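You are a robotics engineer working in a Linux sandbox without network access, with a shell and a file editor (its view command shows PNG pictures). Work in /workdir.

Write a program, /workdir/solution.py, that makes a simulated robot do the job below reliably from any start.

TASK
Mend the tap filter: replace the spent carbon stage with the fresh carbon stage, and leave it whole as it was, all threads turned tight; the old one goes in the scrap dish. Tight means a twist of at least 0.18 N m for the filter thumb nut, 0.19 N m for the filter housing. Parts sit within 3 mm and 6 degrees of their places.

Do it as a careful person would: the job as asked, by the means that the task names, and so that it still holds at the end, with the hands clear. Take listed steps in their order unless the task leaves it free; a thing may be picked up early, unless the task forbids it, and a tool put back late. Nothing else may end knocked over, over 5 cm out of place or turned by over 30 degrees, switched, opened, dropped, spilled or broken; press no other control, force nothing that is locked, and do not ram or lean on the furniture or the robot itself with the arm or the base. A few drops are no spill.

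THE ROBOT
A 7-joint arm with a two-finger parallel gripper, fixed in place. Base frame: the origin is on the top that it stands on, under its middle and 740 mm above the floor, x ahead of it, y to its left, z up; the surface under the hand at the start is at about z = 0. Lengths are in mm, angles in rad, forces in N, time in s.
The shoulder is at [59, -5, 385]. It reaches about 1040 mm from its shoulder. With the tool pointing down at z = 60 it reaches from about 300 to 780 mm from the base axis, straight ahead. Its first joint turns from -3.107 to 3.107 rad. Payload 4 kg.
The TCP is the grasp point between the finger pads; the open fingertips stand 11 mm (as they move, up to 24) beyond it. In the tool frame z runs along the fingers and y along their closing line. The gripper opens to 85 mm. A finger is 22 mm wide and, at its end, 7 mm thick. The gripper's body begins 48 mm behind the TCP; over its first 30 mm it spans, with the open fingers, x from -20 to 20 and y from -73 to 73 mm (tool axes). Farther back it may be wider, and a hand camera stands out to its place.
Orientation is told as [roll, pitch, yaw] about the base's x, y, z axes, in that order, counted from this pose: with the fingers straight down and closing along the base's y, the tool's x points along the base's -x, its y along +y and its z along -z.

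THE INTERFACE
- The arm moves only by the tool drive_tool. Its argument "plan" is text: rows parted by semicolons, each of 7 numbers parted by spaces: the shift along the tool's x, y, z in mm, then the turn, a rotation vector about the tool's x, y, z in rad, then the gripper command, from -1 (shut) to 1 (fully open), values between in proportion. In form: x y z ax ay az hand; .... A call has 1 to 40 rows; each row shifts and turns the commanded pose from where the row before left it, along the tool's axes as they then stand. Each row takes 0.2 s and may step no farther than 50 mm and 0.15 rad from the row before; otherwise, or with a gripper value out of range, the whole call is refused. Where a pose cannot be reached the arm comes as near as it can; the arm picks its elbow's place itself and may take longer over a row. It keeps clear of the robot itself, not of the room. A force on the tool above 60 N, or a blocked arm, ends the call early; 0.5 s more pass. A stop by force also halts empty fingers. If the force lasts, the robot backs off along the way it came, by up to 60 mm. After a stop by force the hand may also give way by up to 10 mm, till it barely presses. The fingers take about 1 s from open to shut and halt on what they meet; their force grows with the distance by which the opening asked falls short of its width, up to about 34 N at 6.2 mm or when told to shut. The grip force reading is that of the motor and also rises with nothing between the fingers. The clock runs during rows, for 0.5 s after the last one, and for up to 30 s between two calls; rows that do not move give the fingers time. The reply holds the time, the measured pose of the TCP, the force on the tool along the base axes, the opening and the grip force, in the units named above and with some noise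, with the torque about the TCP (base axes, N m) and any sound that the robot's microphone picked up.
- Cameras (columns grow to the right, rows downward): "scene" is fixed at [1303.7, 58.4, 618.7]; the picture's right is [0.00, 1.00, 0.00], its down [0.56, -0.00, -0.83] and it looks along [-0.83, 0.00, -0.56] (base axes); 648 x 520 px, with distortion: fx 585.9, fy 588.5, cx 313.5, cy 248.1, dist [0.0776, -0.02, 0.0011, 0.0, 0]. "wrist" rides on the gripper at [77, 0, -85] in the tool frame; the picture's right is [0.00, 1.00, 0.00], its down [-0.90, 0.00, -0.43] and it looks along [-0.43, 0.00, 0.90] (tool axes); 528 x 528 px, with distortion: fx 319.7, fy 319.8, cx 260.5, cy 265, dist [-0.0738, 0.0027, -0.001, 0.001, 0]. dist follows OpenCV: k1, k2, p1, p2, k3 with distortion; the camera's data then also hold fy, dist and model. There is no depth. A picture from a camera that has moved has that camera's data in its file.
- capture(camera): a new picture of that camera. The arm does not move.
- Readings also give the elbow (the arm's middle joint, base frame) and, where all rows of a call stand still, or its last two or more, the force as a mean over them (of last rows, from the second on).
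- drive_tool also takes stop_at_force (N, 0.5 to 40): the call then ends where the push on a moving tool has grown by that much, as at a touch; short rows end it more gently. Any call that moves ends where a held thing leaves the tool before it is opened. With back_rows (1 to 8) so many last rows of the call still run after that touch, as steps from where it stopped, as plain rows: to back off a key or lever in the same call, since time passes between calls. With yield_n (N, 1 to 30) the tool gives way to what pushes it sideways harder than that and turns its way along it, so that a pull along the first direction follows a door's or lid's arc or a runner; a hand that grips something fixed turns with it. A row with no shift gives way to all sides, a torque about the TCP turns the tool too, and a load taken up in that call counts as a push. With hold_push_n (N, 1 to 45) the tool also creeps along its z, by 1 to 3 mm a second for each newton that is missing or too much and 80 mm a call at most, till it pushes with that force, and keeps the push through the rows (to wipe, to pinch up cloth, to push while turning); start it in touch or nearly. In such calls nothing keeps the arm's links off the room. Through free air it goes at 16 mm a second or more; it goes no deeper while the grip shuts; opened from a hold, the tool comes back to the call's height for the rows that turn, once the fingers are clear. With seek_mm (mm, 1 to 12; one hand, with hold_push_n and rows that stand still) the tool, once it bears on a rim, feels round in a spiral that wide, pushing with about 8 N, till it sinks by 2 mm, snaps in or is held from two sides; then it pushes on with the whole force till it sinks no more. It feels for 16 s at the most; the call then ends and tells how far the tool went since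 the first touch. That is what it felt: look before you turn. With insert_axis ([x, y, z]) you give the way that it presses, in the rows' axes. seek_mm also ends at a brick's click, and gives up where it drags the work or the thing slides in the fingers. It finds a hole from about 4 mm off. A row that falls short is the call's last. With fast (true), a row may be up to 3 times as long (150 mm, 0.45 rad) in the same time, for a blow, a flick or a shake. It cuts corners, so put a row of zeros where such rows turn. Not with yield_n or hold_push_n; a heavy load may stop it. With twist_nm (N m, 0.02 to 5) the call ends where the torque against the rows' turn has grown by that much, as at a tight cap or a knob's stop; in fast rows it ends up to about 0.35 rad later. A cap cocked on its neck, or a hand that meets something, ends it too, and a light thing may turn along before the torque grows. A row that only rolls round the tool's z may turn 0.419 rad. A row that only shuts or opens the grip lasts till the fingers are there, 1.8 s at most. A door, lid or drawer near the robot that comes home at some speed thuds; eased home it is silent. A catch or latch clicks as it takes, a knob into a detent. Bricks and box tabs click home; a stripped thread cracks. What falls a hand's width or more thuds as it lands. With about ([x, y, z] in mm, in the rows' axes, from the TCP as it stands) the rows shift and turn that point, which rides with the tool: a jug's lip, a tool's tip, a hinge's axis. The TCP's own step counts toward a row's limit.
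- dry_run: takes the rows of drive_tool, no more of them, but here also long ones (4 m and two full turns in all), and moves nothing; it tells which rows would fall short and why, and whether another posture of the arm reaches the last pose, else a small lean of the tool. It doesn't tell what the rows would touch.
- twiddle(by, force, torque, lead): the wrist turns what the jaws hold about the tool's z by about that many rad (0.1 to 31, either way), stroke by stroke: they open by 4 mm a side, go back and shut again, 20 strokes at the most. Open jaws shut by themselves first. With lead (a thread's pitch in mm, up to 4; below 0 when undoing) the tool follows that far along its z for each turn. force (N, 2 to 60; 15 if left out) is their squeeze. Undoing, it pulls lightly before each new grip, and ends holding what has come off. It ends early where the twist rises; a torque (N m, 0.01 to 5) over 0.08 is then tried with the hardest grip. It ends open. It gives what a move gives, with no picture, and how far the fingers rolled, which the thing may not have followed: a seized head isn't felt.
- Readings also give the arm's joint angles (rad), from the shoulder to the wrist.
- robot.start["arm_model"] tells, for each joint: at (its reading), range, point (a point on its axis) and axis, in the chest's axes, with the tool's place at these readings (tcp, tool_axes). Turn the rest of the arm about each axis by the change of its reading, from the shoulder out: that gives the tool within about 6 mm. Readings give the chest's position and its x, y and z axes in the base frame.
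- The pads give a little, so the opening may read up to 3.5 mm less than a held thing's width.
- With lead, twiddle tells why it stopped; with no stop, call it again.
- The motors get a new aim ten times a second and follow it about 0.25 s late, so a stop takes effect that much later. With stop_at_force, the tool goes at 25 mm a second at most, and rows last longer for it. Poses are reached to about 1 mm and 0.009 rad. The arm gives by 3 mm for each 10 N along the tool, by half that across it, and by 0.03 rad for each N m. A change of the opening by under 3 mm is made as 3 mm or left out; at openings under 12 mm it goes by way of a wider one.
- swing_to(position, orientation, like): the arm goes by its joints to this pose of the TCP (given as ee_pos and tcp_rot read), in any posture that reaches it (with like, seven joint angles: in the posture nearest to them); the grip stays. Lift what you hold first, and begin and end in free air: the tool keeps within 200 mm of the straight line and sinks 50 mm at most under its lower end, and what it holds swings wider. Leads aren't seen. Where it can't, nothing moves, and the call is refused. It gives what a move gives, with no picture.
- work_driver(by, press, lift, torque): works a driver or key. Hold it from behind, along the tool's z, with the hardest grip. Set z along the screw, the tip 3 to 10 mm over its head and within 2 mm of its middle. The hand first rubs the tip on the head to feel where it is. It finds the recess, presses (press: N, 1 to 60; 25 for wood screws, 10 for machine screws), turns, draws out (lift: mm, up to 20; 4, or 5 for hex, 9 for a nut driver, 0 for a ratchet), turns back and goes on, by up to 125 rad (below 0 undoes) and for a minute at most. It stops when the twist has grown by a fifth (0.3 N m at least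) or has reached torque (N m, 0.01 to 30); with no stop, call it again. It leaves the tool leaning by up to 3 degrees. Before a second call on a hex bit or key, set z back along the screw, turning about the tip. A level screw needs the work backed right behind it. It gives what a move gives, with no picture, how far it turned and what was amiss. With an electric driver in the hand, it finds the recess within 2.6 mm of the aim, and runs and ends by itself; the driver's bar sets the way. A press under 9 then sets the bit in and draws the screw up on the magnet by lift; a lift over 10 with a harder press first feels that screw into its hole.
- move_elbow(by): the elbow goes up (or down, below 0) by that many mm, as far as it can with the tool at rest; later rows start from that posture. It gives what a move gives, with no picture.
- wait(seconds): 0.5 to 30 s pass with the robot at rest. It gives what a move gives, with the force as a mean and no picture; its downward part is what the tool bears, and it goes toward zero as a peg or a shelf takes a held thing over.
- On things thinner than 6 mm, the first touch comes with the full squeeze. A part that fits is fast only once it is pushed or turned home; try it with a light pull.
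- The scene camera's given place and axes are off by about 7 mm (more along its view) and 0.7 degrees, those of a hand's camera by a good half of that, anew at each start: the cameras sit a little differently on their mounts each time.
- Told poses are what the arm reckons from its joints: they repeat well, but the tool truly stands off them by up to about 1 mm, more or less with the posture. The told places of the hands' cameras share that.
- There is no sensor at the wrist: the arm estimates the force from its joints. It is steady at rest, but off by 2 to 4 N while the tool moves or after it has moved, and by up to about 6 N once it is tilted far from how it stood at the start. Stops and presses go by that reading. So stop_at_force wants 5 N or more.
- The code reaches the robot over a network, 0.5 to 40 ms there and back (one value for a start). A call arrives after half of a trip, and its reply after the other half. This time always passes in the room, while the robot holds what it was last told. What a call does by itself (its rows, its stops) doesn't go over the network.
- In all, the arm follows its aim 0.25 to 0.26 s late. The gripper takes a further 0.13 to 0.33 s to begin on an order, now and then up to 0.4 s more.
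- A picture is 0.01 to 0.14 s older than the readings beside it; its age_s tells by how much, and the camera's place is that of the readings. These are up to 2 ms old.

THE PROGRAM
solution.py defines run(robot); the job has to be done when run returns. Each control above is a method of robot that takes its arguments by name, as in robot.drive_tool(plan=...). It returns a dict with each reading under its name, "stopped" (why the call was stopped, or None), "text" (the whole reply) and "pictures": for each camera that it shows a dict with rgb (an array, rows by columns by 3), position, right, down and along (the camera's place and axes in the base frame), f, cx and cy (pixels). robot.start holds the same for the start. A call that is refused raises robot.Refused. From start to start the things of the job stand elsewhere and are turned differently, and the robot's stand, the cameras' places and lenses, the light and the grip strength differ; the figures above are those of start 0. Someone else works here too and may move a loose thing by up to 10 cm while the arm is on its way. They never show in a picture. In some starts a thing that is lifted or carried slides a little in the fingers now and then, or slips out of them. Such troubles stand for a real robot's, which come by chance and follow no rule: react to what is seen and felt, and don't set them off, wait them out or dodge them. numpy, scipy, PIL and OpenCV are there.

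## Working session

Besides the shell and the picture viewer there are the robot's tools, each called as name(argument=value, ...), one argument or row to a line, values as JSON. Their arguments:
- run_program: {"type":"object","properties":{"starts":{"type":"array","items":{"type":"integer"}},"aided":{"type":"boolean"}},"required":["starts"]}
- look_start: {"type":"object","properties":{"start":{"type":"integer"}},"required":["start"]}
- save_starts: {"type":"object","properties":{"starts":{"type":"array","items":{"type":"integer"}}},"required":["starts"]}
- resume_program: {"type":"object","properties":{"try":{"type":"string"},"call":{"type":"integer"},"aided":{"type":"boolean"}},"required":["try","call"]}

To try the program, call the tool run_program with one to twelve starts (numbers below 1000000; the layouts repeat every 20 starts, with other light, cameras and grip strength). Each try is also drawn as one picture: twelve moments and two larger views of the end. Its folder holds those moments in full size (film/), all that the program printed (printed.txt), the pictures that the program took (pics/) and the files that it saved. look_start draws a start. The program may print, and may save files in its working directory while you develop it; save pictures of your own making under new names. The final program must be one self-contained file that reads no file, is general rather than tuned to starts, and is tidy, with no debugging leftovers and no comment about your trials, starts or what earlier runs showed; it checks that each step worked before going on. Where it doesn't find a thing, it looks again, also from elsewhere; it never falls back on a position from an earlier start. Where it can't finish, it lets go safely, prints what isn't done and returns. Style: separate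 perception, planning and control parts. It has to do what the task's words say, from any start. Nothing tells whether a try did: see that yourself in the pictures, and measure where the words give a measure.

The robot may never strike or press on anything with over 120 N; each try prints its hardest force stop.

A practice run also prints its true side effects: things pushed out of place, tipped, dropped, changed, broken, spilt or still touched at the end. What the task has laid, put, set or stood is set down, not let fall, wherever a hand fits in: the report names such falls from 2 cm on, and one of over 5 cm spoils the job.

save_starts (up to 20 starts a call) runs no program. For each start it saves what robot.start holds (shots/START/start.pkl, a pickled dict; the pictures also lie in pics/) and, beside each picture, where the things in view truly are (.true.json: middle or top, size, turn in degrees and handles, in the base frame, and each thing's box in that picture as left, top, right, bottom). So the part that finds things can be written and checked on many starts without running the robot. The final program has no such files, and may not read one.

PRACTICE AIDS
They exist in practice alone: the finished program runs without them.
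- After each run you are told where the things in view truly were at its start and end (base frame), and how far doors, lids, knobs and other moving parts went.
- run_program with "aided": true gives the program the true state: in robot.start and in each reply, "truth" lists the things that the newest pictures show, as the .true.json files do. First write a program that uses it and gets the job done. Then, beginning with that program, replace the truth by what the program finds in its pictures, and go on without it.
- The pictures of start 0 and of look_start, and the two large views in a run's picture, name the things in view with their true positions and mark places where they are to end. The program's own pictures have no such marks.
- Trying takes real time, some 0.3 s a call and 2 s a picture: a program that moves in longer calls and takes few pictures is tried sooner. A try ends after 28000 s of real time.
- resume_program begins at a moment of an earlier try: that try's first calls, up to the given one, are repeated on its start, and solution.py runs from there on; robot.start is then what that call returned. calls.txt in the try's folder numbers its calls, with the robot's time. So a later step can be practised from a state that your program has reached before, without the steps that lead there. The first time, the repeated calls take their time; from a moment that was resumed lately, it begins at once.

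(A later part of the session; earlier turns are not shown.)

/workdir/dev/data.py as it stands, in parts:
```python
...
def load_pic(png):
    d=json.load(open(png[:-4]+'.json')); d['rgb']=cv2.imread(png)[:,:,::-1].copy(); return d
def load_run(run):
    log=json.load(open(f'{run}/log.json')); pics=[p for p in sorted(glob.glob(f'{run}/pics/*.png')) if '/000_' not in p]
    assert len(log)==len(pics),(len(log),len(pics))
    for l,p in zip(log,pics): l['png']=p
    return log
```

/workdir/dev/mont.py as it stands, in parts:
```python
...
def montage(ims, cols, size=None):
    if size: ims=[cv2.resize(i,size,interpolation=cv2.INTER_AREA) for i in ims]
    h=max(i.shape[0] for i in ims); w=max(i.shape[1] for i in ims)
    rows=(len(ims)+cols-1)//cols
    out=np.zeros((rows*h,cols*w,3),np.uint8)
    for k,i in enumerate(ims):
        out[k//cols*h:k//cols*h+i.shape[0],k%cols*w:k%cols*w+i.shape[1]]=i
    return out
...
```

View /workdir/dev/z.png

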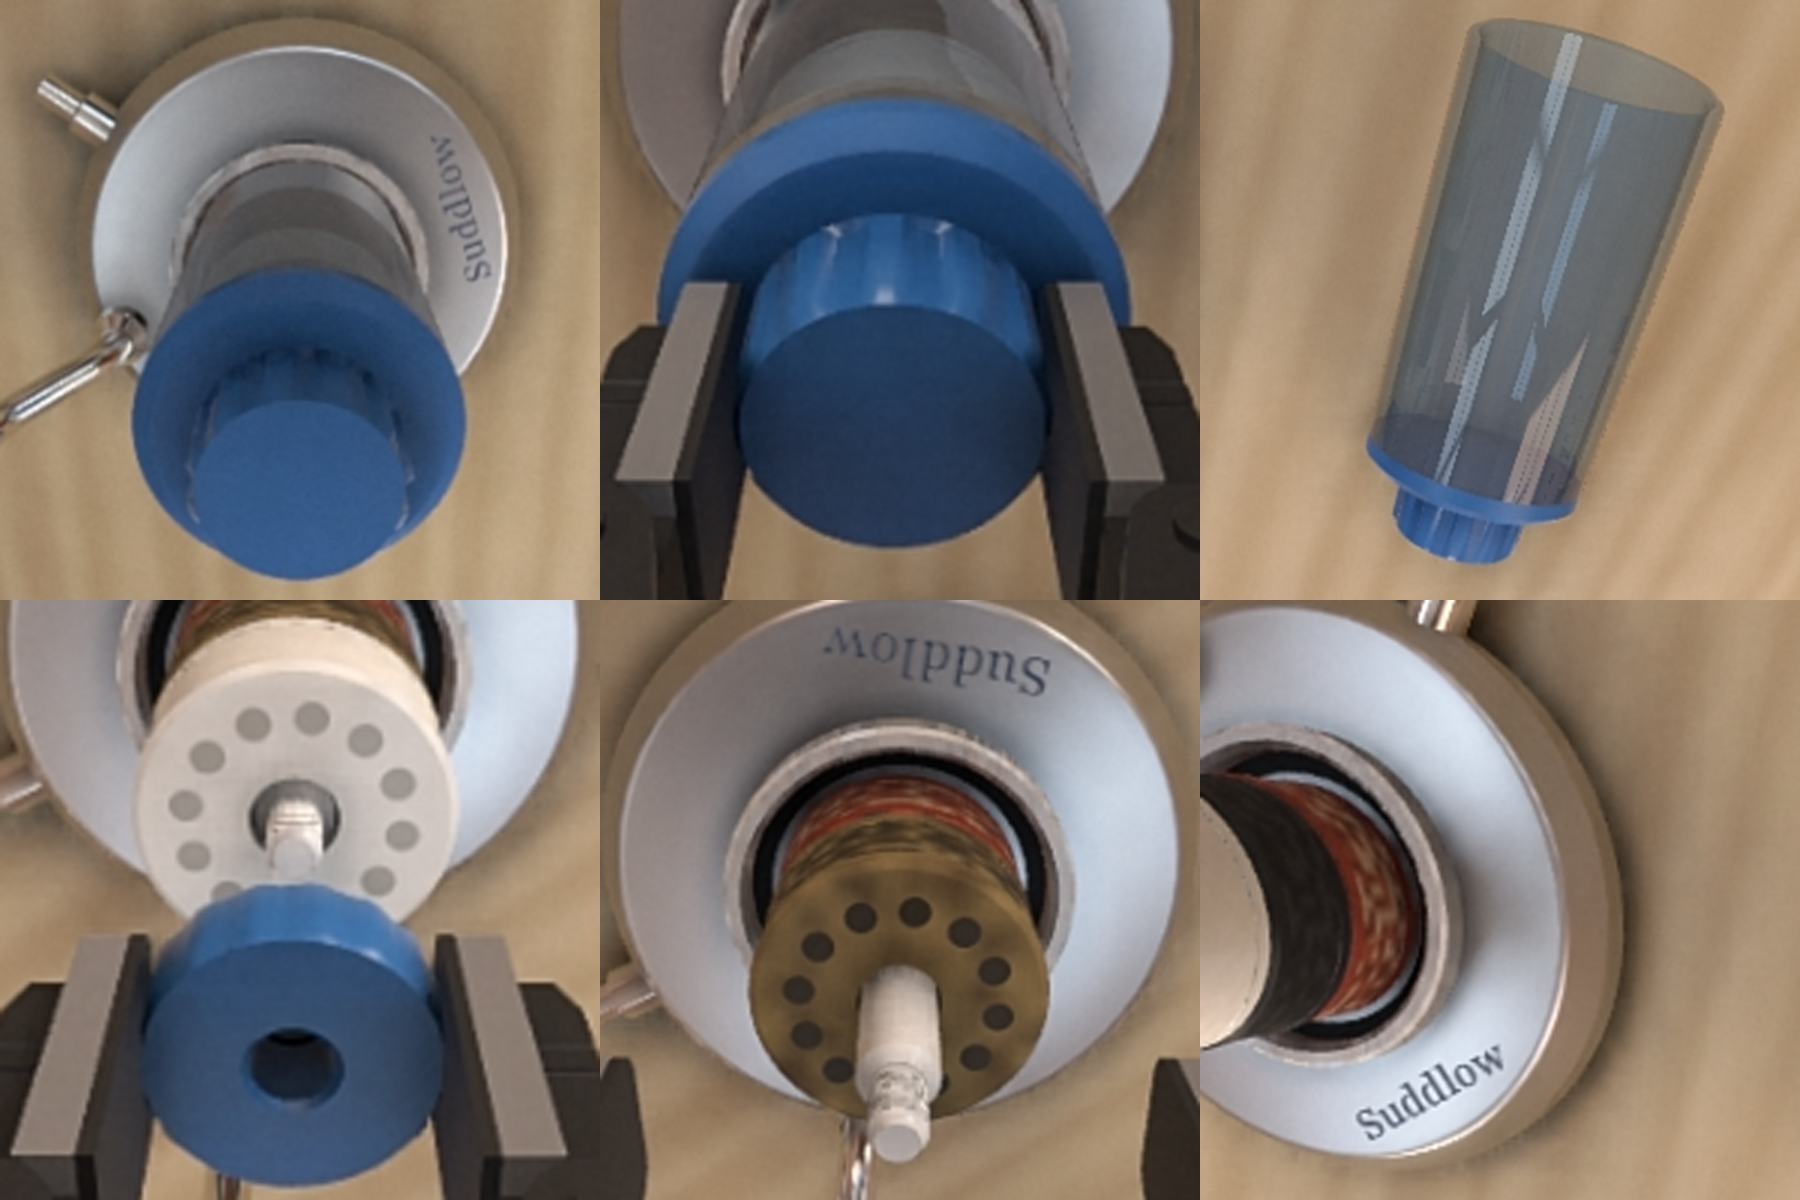

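```bash
cd /workdir; cat > dev/col.py <<'E'
import numpy as np, cv2, json
from dev.data import *
def proj(d,P):
    A=np.array([d['right'],d['down'],d['along']]); q=(np.array(P,float)-d['position'])@A.T
    K=np.array([[d['f'],0,d['cx']],[0,d['fy'],d['cy']],[0,0,1]])
    return cv2.projectPoints(q.reshape(-1,3),np.zeros(3),np.zeros(3),K,np.array(d['dist'],float))[0].reshape(-1,2)
def feat(c):
    c=np.log(np.asarray(c,float)+4); return np.stack([c[...,0]-c[...,1],c[...,2]-c[...,1],c.mean(-1)],-1)
np.set_printoptions(precision=2,suppress=True,linewidth=200)
for s in range(20):
    d=load_pic(f'shots/{s}/pics/000_scene.png'); T={t['name']:t for t in json.load(open(f'shots/{s}/pics/000_scene.true.json'))['things']}
    F=feat(cv2.GaussianBlur(d['rgb'],(0,0),1.2))
    wood=(F[...,0]>0.03)&(F[...,0]<0.35)&(F[...,1]<-0.22)&(F[...,1]>-0.7)
    ref=np.median(F[wood],0)
    def at(P,r=3):
        u,v=proj(d,P)[0].astype(int); return np.median(F[v-r:v+r+1,u-r:u+r+1].reshape(-1,3),0)-ref
    def box(n):
        b=T[n]['box']; u=(b[0]+b[2])//2; v=(b[1]+b[3])//2; return np.median(F[v-6:v+7,u-6:u+7].reshape(-1,3),0)-ref
    h=T['filter housing']['centre']
    print(s,'ref',ref,'sd',F[wood].std(0),'cap',at([h[0],h[1],135]),'fresh',box('fresh carbon stage'),'dish',at(T['filter scrap']['top'],8))
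def spot(png,pts):
    F=feat(cv2.GaussianBlur(load_pic(png)['rgb'],(0,0),1.2)); wood=(F[...,0]>0.03)&(F[...,0]<0.35)&(F[...,1]<-0.22)&(F[...,1]>-0.7); ref=np.median(F[wood],0)
    print(png[-22:],ref,{k:F[v,u]-ref for k,(u,v) in pts.items()})
spot('runs/005_start0/pics/063_wrist.png',dict(sedtop=(235,270),sedside=(258,218),nut=(240,320),steel=(200,220),finger=(130,450),paper=(470,300)))
spot('runs/005_start0/pics/097_wrist.png',dict(spenttop=(240,275),spentside=(260,232),min=(260,216)))
spot('runs/009_start0/pics/214_wrist.png',dict(tube=(250,130),floor=(520,330)))
E
python3 -m dev.col
```

```text
0 ref [ 0.18 -0.24  4.64] sd [0.02 0.02 0.16] cap [-0.48  0.6  -0.2 ] fresh [-0.14  0.26 -0.92] dish [-0.26  0.21 -0.07]
1 ref [ 0.13 -0.24  4.74] sd [0.02 0.02 0.2 ] cap [-0.75  0.69 -0.91] fresh [-0.18  0.27 -0.9 ] dish [-0.26  0.23  0.11]
2 ref [ 0.19 -0.23  4.51] sd [0.02 0.02 0.23] cap [-0.7   0.68 -0.15] fresh [-0.17  0.29 -0.83] dish [-0.32  0.23  0.15]
3 ref [ 0.13 -0.24  5.02] sd [0.02 0.01 0.16] cap [-0.72  0.66 -0.59] fresh [-0.14  0.28 -0.97] dish [-0.25  0.2  -0.16]
4 ref [ 0.13 -0.24  4.73] sd [0.01 0.02 0.18] cap [-0.58  0.6  -0.56] fresh [-0.18  0.3  -0.97] dish [-0.28  0.24 -0.1 ]
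5 ref [ 0.18 -0.24  4.94] sd [0.03 0.02 0.19] cap [-0.66  0.67 -0.31] fresh [-0.15  0.27 -1.02] dish [-0.27  0.21 -0.19]
6 ref [ 0.12 -0.25  4.92] sd [0.03 0.02 0.19] cap [-0.67  0.63 -0.69] fresh [-0.16  0.28 -0.92] dish [-0.27  0.19 -0.16]
7 ref [ 0.1  -0.24  5.04] sd [0.03 0.02 0.16] cap [-0.63  0.64 -0.57] fresh [-0.14  0.25 -0.97] dish [-0.26  0.22 -0.07]
8 ref [ 0.14 -0.28  4.95] sd [0.02 0.02 0.19] cap [-0.7   0.65 -1.05] fresh [-0.14  0.23 -0.89] dish [-0.23  0.18 -0.07]
9 ref [ 0.11 -0.23  4.79] sd [0.01 0.01 0.17] cap [-0.77  0.71 -0.64] fresh [-0.15  0.27 -1.19] dish [-0.25  0.2  -0.21]
10 ref [ 0.19 -0.27  4.8 ] sd [0.03 0.02 0.2 ] cap [-0.63  0.64 -0.66] fresh [-0.15  0.27 -0.96] dish [-0.26  0.22 -0.01]
11 ref [ 0.13 -0.23  4.6 ] sd [0.02 0.01 0.2 ] cap [-0.64  0.64 -0.34] fresh [-0.2  0.3 -0.6] dish [-0.31  0.25  0.26]
12 ref [ 0.14 -0.25  4.98] sd [0.03 0.02 0.15] cap [-0.67  0.66 -0.42] fresh [-0.12  0.25 -0.99] dish [-0.26  0.2  -0.1 ]
13 ref [ 0.14 -0.24  4.66] sd [0.03 0.02 0.21] cap [-0.73  0.67 -0.88] fresh [-0.18  0.27 -0.75] dish [-0.27  0.21 -0.03]
14 ref [ 0.21 -0.29  4.71] sd [0.02 0.02 0.25] cap [-0.6   0.64 -0.42] fresh [-0.15  0.26 -0.98] dish [-0.26  0.21 -0.09]
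15 ref [ 0.15 -0.26  4.91] sd [0.03 0.03 0.22] cap [-0.59  0.63 -0.36] fresh [-0.16  0.29 -0.83] dish [-0.23  0.18 -0.19]
16 ref [ 0.17 -0.25  4.91] sd [0.02 0.02 0.14] cap [-0.63  0.66 -0.32] fresh [-0.16  0.28 -0.83] dish [-0.26  0.2  -0.13]
17 ref [ 0.13 -0.25  4.97] sd [0.03 0.02 0.18] cap [-0.62  0.64 -0.64] fresh [-0.15  0.25 -0.95] dish [-0.25  0.2  -0.01]
18 ref [ 0.18 -0.29  4.91] sd [0.03 0.03 0.2 ] cap [-0.64  0.64 -0.35] fresh [-0.16  0.29 -0.88] dish [-0.26  0.21  0.  ]
19 ref [ 0.15 -0.24  4.95] sd [0.02 0.02 0.15] cap [-0.61  0.63 -0.52] fresh [-0.14  0.26 -0.99] dish [-0.26  0.25  0.13]
rt0/pics/063_wrist.png [ 0.17 -0.24  5.  ] {'sedtop': array([-0.12,  0.2 ,  0.18]), 'sedside': array([-0.08,  0.14,  0.38]), 'nut': array([-0.5 ,  0.57, -0.59]), 'steel': array([-0.12,  0.24,  0.05]), 'finger': array([-0.04,  0.14, -1.06]), 'paper': array([-0.06,  0.16,  0.23])}
rt0/pics/097_wrist.png [ 0.18 -0.24  4.92] {'spenttop': array([ 0.04, -0.16, -0.59]), 'spentside': array([ 0.07, -0.17, -0.61]), 'min': array([ 0.35, -0.04, -0.6 ])}
rt0/pics/214_wrist.png [ 0.18 -0.23  5.06] {'tube': array([-0.23,  0.25, -0.44]), 'floor': array([0.05, 0.04, 0.  ])}
```

```bash
cd /workdir; mkdir -p dev/src; cat > dev/src/a_head.py <<'E'
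"""Replace the spent carbon stage of the tap filter and close the filter again.

The file has four parts: what is known of the things, perception, planning and
control. The job at the end of the file puts them together. Lengths are in mm,
angles in rad, in the robot's base frame.
"""
import math
from dataclasses import dataclass

import cv2
import numpy as np
from scipy import ndimage
from scipy.optimize import least_squares
from scipy.spatial.transform import Rotation

UP = np.array([0.0, 0.0, 1.0])


def unit(vector):
    return vector / np.linalg.norm(vector, axis=-1, keepdims=True)


def turn(rotation_vector):
    return Rotation.from_rotvec(rotation_vector).as_matrix()


def turn_between(a, b):
    """The shortest rotation that takes the direction a to the direction b."""
    normal = np.cross(a, b)
    size = np.linalg.norm(normal)
    if size < 1e-9:
        return np.eye(3) if a @ b > 0 else turn([math.pi, 0, 0])
    return turn(normal / size * math.atan2(size, a @ b))


def wrap(angle):
    return (angle + math.pi) % math.tau - math.pi


def heading(angle):
    return np.array([math.cos(angle), math.sin(angle), 0.0])


def at_height(place, z):
    return np.array([place[0], place[1], z], float)


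def apart(a, b):
    """Distance between two places, seen from above."""
    return math.hypot(a[0] - b[0], a[1] - b[1])


@dataclass
class Frame:
    """A position with three axes (the columns of axes)."""
    origin: np.ndarray
    axes: np.ndarray

    @classmethod
    def along(cls, origin, axis=UP):
        return cls(np.array(origin, float), turn_between(UP, axis))

    @property
    def axis(self):
        return self.axes[:, 2]

    @property
    def tilt(self):
        return math.acos(np.clip(self.axis[2], -1, 1))

    def to_world(self, points):
        return np.asarray(points, float) @ self.axes.T + self.origin

    def to_local(self, points):
        return (np.asarray(points, float) - self.origin) @ self.axes

    def carry(self, local):
        """The frame that is given in this one, in the world."""
        return Frame(self.to_world(local.origin), self.axes @ local.axes)

    def relate(self, other):
        """The other frame, given in this one."""
        return Frame(self.to_local(other.origin), self.axes.T @ other.axes)


E
cat > dev/src/c_view.py <<'E'
# ----------------------------------------------------------------------------
# Perception
# ----------------------------------------------------------------------------

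def hand_boxes(gap):
    """Boxes (low corner, high corner) in the tool frame that cover the gripper."""
    inner, tip = gap / 2, finger_reach(gap)
    boxes = [([-40, -75, -110], [24, 75, -46])]
    for side in (-1, 1):
        for half_x, near, far, back, front in ((12, 0, 9, -18, tip + 1), (15, 5, 19, -30, tip - 5),
                                               (21, 2, 62, -75, -13)):
            low, high = sorted((side * (inner + near), side * (inner + far)))
            boxes.append(([-half_x, low, back], [half_x, high, front]))
    return np.array(boxes, float)


class View:
    """One picture, with its camera's geometry and its colours relative to the table."""

    def __init__(self, picture, mount=None, tool=None, gap=None):
        self.told = Frame(np.array(picture["position"], float),
                          np.array([picture["right"], picture["down"], picture["along"]], float).T)
        self.mount = np.zeros(6) if mount is None else mount
        self.tool, self.gap = tool, gap
        self.focal = np.array([picture["f"], picture.get("fy", picture["f"])], float)
        self.centre = np.array([picture["cx"], picture["cy"]], float)
        self.distortion = np.array(picture.get("dist", np.zeros(5)), float)
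        rgb = np.asarray(picture["rgb"], np.float32)
        self.size = np.array(rgb.shape[1::-1])
        self.smooth = cv2.GaussianBlur(rgb, (0, 0), 0.8)
        self.colour = self._colours()

    def camera(self, mount=None):
        """The camera's frame: the told one, shifted and turned by the mounting error."""
        mount = self.mount if mount is None else mount
        return self.told.carry(Frame(mount[:3], turn(mount[3:])))

    def project(self, points, mount=None):
        local = self.camera(mount).to_local(points)
        flat = np.clip(local[..., :2] / np.maximum(local[..., 2:], 1.0), -1.6, 1.6)
        x, y = flat[..., 0], flat[..., 1]
        k1, k2, p1, p2, k3 = self.distortion
        r2 = x * x + y * y
        radial = 1 + r2 * (k1 + r2 * (k2 + r2 * k3))
        bent = np.stack([x * radial + 2 * p1 * x * y + p2 * (r2 + 2 * x * x),
                         y * radial + p1 * (r2 + 2 * y * y) + 2 * p2 * x * y], -1)
        return bent * self.focal + self.centre

    def on_level(self, pixels, z):
        """Where the rays of these pixels meet the level z."""
        bent = (np.asarray(pixels, float).reshape(-1, 1, 2) - self.centre) / self.focal
        flat = cv2.undistortPoints(bent, np.eye(3), self.distortion).reshape(-1, 2)
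        camera = self.camera()
        rays = np.column_stack([flat, np.ones(len(flat))]) @ camera.axes.T
        length = (z - camera.origin[2]) / np.minimum(rays[:, 2], -0.02)
        return camera.origin + rays * length[:, None]

    def scale_at(self, point):
        """Pixels to the millimetre at that point."""
        return self.focal[0] / max(self.camera().to_local(point)[2], 1.0)

    def shows(self, points, margin=3):
        """Which points lie in the picture and are not behind the gripper."""
        pixels = self.project(points)
        shown = np.all((pixels >= margin) & (pixels < self.size - margin), axis=-1)
        if self.tool is None:
            return shown
        eye = self.tool.to_local(self.camera().origin)
        way = self.tool.to_local(points) - eye
        way[np.abs(way) < 1e-6] = 1e-6
        for low, high in hand_boxes(self.gap):
            a, b = (low - eye) / way, (high - eye) / way
            enter, leave = np.minimum(a, b).max(-1), np.maximum(a, b).min(-1)
            shown &= ~((enter < leave) & (enter < 1) & (leave > 0))
        return shown

    def lookup(self, image, points):
        """The image's values at the pixels of these points."""
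        pixels = np.clip(np.rint(self.project(points)).astype(int), 0, self.size - 1)
        return image[pixels[..., 1], pixels[..., 0]]

    def _colours(self):
        """Red over green, blue over green and brightness, as logarithms counted from the wood's."""
        log = np.log(cv2.GaussianBlur(self.smooth, (0, 0), 0.9) + 4)
        colour = np.dstack([log[..., 0] - log[..., 1], log[..., 2] - log[..., 1], log.mean(-1)])
        sample = colour[::5, ::5].reshape(-1, 3)
        sample = sample[(sample[:, 0] > 0) & (sample[:, 1] < -0.1) & (sample[:, 2] > 3.8)]
        if len(sample) < 100:
            return colour - np.array(USUAL_WOOD, np.float32)
        # Wood is the yellowest large surface: walls and floor are redder.
        yellowness = -sample[:, 1] - 0.5 * sample[:, 0]
        wood = np.median(sample[yellowness >= np.percentile(yellowness, 70)], axis=0)
        for _ in range(4):
            near = np.linalg.norm(sample[:, :2] - wood[:2], axis=1) < 0.04
            wood = np.median(sample[near], axis=0) if near.any() else wood
        return colour - wood

    def mask(self, colour):
        """Pixels within the colour's limits."""
        low, high = np.array(colour, np.float32).T
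        return np.all((self.colour >= low) & (self.colour <= high), axis=-1)


def behind(points, eye, bodies):
    """Which points are hidden from the eye by the bodies, each a (shape, pose)."""
    steps = np.arange(1.0, 130.0, 2.5)[:, None, None]
    samples = points + steps * unit(eye - points)
    hidden = np.zeros(len(points), bool)
    for shape, pose in bodies:
        local = pose.to_local(samples)
        radius, z = np.hypot(local[..., 0], local[..., 1]), local[..., 2]
        for r, low, high in shape.solids:
            hidden |= ((radius < r - 0.3) & (z > low + 0.2) & (z < high - 0.2)).any(0)
    return hidden


def outline(view, shape, pose, others=()):
    """Visible points on the shape's edges (in its own frame) and their normals in the picture."""
    eye = view.camera().origin
    points, tangents = [], []
    for radius, z in shape.rings:
        angle = np.linspace(0, math.tau, int(np.clip(3 * radius, 20, 90)), endpoint=False)
        cos, sin = np.cos(angle), np.sin(angle)
        points.append(np.column_stack([radius * cos, radius * sin, np.full(len(angle), z)]))
        tangents.append(np.column_stack([-sin, cos, 0 * cos]))
    x, y, _ = pose.to_local(eye)
    for radius, low, high in shape.walls:
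        if math.hypot(x, y) > 2 * radius:
            z = np.arange(low + 2, high - 1, 2.5)
            for side in (-1, 1):
                angle = math.atan2(y, x) + side * math.acos(radius / math.hypot(x, y))
                points.append(radius * heading(angle) + z[:, None] * UP)
                tangents.append(np.tile(UP, (len(z), 1)))
    points, tangents = np.vstack(points), np.vstack(tangents)
    world = pose.to_world(points)
    keep = view.shows(world, margin=6) & ~behind(world, eye, [(shape, pose), *others])
    along = unit(view.project(pose.to_world(points + 0.2 * tangents)) - view.project(world) + 1e-9)
    return points[keep], np.column_stack([-along[keep, 1], along[keep, 0]])


def find_edges(view, pixels, normals, reach):
    """For each pixel: the offset of the best colour edge along its normal, and the edge's strength."""
    step = 0.5
    offsets = np.arange(-reach - 1.5, reach + 1.51, step)
    profile = 0
    for aside in (-1.2, 0.0, 1.2):
        start = pixels + aside * np.column_stack([normals[:, 1], -normals[:, 0]])
        grid = (start[:, None] + offsets[:, None] * normals[:, None]).astype(np.float32)
        profile = profile + cv2.remap(view.smooth, grid[..., 0], grid[..., 1], cv2.INTER_CUBIC,
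                                      borderMode=cv2.BORDER_REPLICATE) / 3
    level = profile.mean(axis=(1, 2))[:, None] + 40
    strength = np.linalg.norm(profile[:, 2:] - profile[:, :-2], axis=-1) / level
    before, here, after = strength[:, :-2], strength[:, 1:-1], strength[:, 2:]
    offsets = offsets[2:-2]
    worth = np.where((here >= before) & (here > after), here, 0) * np.exp(-0.5 * (offsets / reach) ** 2)
    rows, best = np.arange(len(pixels)), worth.argmax(1)
    a, b, c = before[rows, best], here[rows, best], after[rows, best]
    fine = np.clip(0.5 * (a - c) / np.minimum(a - 2 * b + c, -1e-6), -0.5, 0.5)
    return offsets[best] + fine * step, np.where(worth[rows, best] > 0, b, 0)


@dataclass
class Fit:
    pose: Frame
    support: float      # share of the outline that lies on edges of the pictures
    mount: np.ndarray


def fit_shape(views, shape, pose, spread, axes=np.eye(3), others=(), mount_spread=None,
              reaches=(4.0, 2.5, 1.5, 1.5)):
    """Pull the shape's outline onto the pictures' edges.

    spread tells how far the pose may be off: three shifts and three turns along the
    given axes, 0 where it is fixed. With mount_spread the hand camera's mounting
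    error is fitted too.
    """
    spread = np.concatenate([spread, np.zeros(6) if mount_spread is None else mount_spread])
    free = np.flatnonzero(spread)
    mount = views[0].mount.copy()

    def unpack(values):
        change = np.zeros(12)
        change[free] = values * spread[free]
        moved = Frame(pose.origin + axes @ change[:3], turn(axes @ change[3:6]) @ pose.axes)
        return moved, None if mount_spread is None else mount + change[6:]

    def misses(values, marks):
        moved, fitted = unpack(values)
        return np.concatenate([((view.project(moved.to_world(points), fitted) - goals) * normals).sum(1)
                               for view, points, normals, goals in marks])

    values, support = np.zeros(len(free)), 0.0
    for reach in reaches:
        moved, fitted = unpack(values)
        marks, strengths = [], []
        for view in views:
            points, normals = outline(view, shape, moved, others)
            if len(points):
                pixels = view.project(moved.to_world(points), fitted)
                offsets, strength = find_edges(view, pixels, normals, reach)
                marks.append((view, points, normals, pixels + offsets[:, None] * normals))
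                strengths.append(strength)
        if sum(map(len, strengths)) < 15:
            return Fit(pose, 0.0, mount)
        strength = np.concatenate(strengths)
        weight = strength ** 2 / (strength ** 2 + EDGE_STRENGTH ** 2)

        def residuals(trial):
            miss = misses(trial, marks) / (0.3 * reach)
            return np.concatenate([np.sqrt(weight * np.log1p(miss ** 2)) * np.sign(miss), trial])

        values = least_squares(residuals, values, max_nfev=15).x
        support = float(np.mean((np.abs(misses(values, marks)) < 1.0) & (strength > EDGE_STRENGTH / 2)))
    moved, fitted = unpack(values)
    return Fit(moved, support, mount if fitted is None else fitted)


E
cat > dev/src/b_things.py <<'E'
EDGE_STRENGTH = 0.05
USUAL_WOOD = (0.15, -0.23, 4.85)
def finger_reach(gap):
    return float(np.interp(gap, [0, 35, 48, 60, 72, 85], [24, 22.5, 21, 19, 16, 11]))
@dataclass(frozen=True)
class Shape:
    solids: tuple
    rings: tuple
    walls: tuple=()
E
cat > dev/geo.py <<'E'
import sys; exec(''.join(open(f'dev/src/{n}.py').read() for n in ('a_head','b_things','c_view')))
from dev.data import *
np.set_printoptions(precision=2,suppress=True,linewidth=200)
def toolof(l): return Frame(np.array(l['p']),Rotation.from_euler('xyz',l['rpy']).as_matrix()@np.diag([-1.,1,-1]))
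def draw(v,shape,pose,others=(),zoom=3,half=90):
    pts,n=outline(v,shape,pose,others); px=v.project(pose.to_world(pts)); c=px.mean(0).astype(int)
    im=cv2.copyMakeBorder(v.smooth[...,::-1].astype(np.uint8),half,half,half,half,0)[c[1]:c[1]+2*half,c[0]:c[0]+2*half]
    im=cv2.resize(im,None,fx=zoom,fy=zoom,interpolation=cv2.INTER_CUBIC)
    for p in (px-c+half+.5)*zoom-.5: cv2.circle(im,tuple(np.rint(p).astype(int)),1,(0,255,255),-1)
    return im
def ringmap(views,pose,rs,zs,bodies):
    M=np.zeros((len(zs),len(rs)))
    ang=np.linspace(0,math.tau,90,endpoint=False); d=np.column_stack([np.cos(ang),np.sin(ang),0*ang]); t=np.column_stack([-d[:,1],d[:,0],0*ang])
    for v in views:
        gx=cv2.Sobel(v.smooth,-1,1,0)/8; gy=cv2.Sobel(v.smooth,-1,0,1)/8
        for i,z in enumerate(zs):
            P=pose.to_world(rs[:,None,None]*d+z*UP); px=v.project(P); al=unit(v.project(P+.1*t)-px); f=px.astype(np.float32)
            g=np.linalg.norm(cv2.remap(gx,f[...,0],f[...,1],1)*-al[...,1:]+cv2.remap(gy,f[...,0],f[...,1],1)*al[...,:1],axis=-1)
            M[i]+=(g/(g+6)*v.shows(P)).mean(1)
    return M/len(views)
def peaks(M,rs,zs,n=8):
    mx=(M==ndimage.maximum_filter(M,size=(9,5))); I=np.argwhere(mx); I=I[np.argsort(-M[mx])][:n]
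    return [(round(float(rs[j]),2),round(float(zs[i]),2),round(float(M[i,j]),2)) for i,j in I]
if __name__=='__main__':
    from dev.mont import montage
    ims=[]
    for s in (0,9,10,11):
        L=load_run(f'runs/011_start{s}'); mount=np.zeros(6)
        V=[View(load_pic(l['png']),mount,toolof(l),l['gap']) for l in L[:6]]
        c=L[0]['truth']['filter housing']['centre']
        H=Shape(((29.5,-22,-16),(18,-16,0)),((29.5,-22),(29.5,-16),(17.5,0)))
        pose=Frame.along([c[0],c[1],141])
        f=fit_shape(V,H,pose,[5,5,0,0,0,0],mount_spread=[3,3,3,.008,.008,.008],reaches=(14,10,6,4,2.5,1.5,1.5)); mount[:]=f.mount
        print(s,c,f.pose.origin,f.support,mount[:3],np.degrees(mount[3:]))
        rs=np.arange(12,70,.25); zs=np.arange(-145,6,.5)
        print(peaks(ringmap(V,f.pose,rs,zs,[]),rs,zs+141,9))
        ims+=[draw(V[1],H,f.pose,zoom=4,half=55),draw(V[4],H,f.pose,zoom=3,half=73)]
    cv2.imwrite('dev/z.png',montage(ims,4))
E
time python3 -m dev.geo
```

```text
0 [495.0, 160.0, 83.0] [495.74 161.27 141.  ] 0.6950420954162769 [ 0.88  4.93 -2.89] [ 0.12  0.06 -0.06]
[(29.75, 125.0, 0.79), (58.5, 25.5, 0.68), (16.5, 145.0, 0.66), (27.25, 130.5, 0.59), (31.75, 34.5, 0.55), (35.25, 36.5, 0.53), (32.0, 46.0, 0.52), (32.75, 16.5, 0.5), (33.0, 112.0, 0.5)]
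9 [622.0, -175.0, 83.0] [ 620.56 -174.06  141.  ] 0.6910112359550562 [ 0.16  2.91 -0.58] [-0.39 -0.31  0.05]
[(29.75, 125.0, 0.75), (58.5, 25.5, 0.66), (16.75, 145.0, 0.6), (31.75, 34.0, 0.54), (35.25, 34.0, 0.54), (33.75, 20.0, 0.51), (32.25, 8.5, 0.49), (31.0, -0.5, 0.49), (34.25, 113.0, 0.48)]
10 [404.0, 284.0, 83.0] [403.77 284.89 141.  ] 0.6909430438842203 [0.15 2.78 0.57] [-0.36  0.07  0.18]
[(29.75, 125.0, 0.77), (58.25, 27.0, 0.67), (16.75, 145.0, 0.63), (31.75, 35.5, 0.54), (35.25, 37.0, 0.52), (34.0, 113.0, 0.5), (33.75, 21.5, 0.5), (63.5, 7.0, 0.5), (33.0, 112.0, 0.5)]
11 [638.0, -215.0, 83.0] [ 638.47 -214.23  141.  ] 0.6872659176029963 [  3.68   3.27 -11.85] [-0.56  0.04 -0.06]
[(29.75, 125.0, 0.76), (58.25, 27.5, 0.65), (17.0, 145.5, 0.6), (31.75, 36.0, 0.56), (35.25, 35.5, 0.55), (32.0, 10.5, 0.5), (34.25, 114.0, 0.5), (31.0, 5.0, 0.5), (29.75, -4.0, 0.5)]
real	1m57.452s
user	1m57.376s
sys	0m0.160s
```

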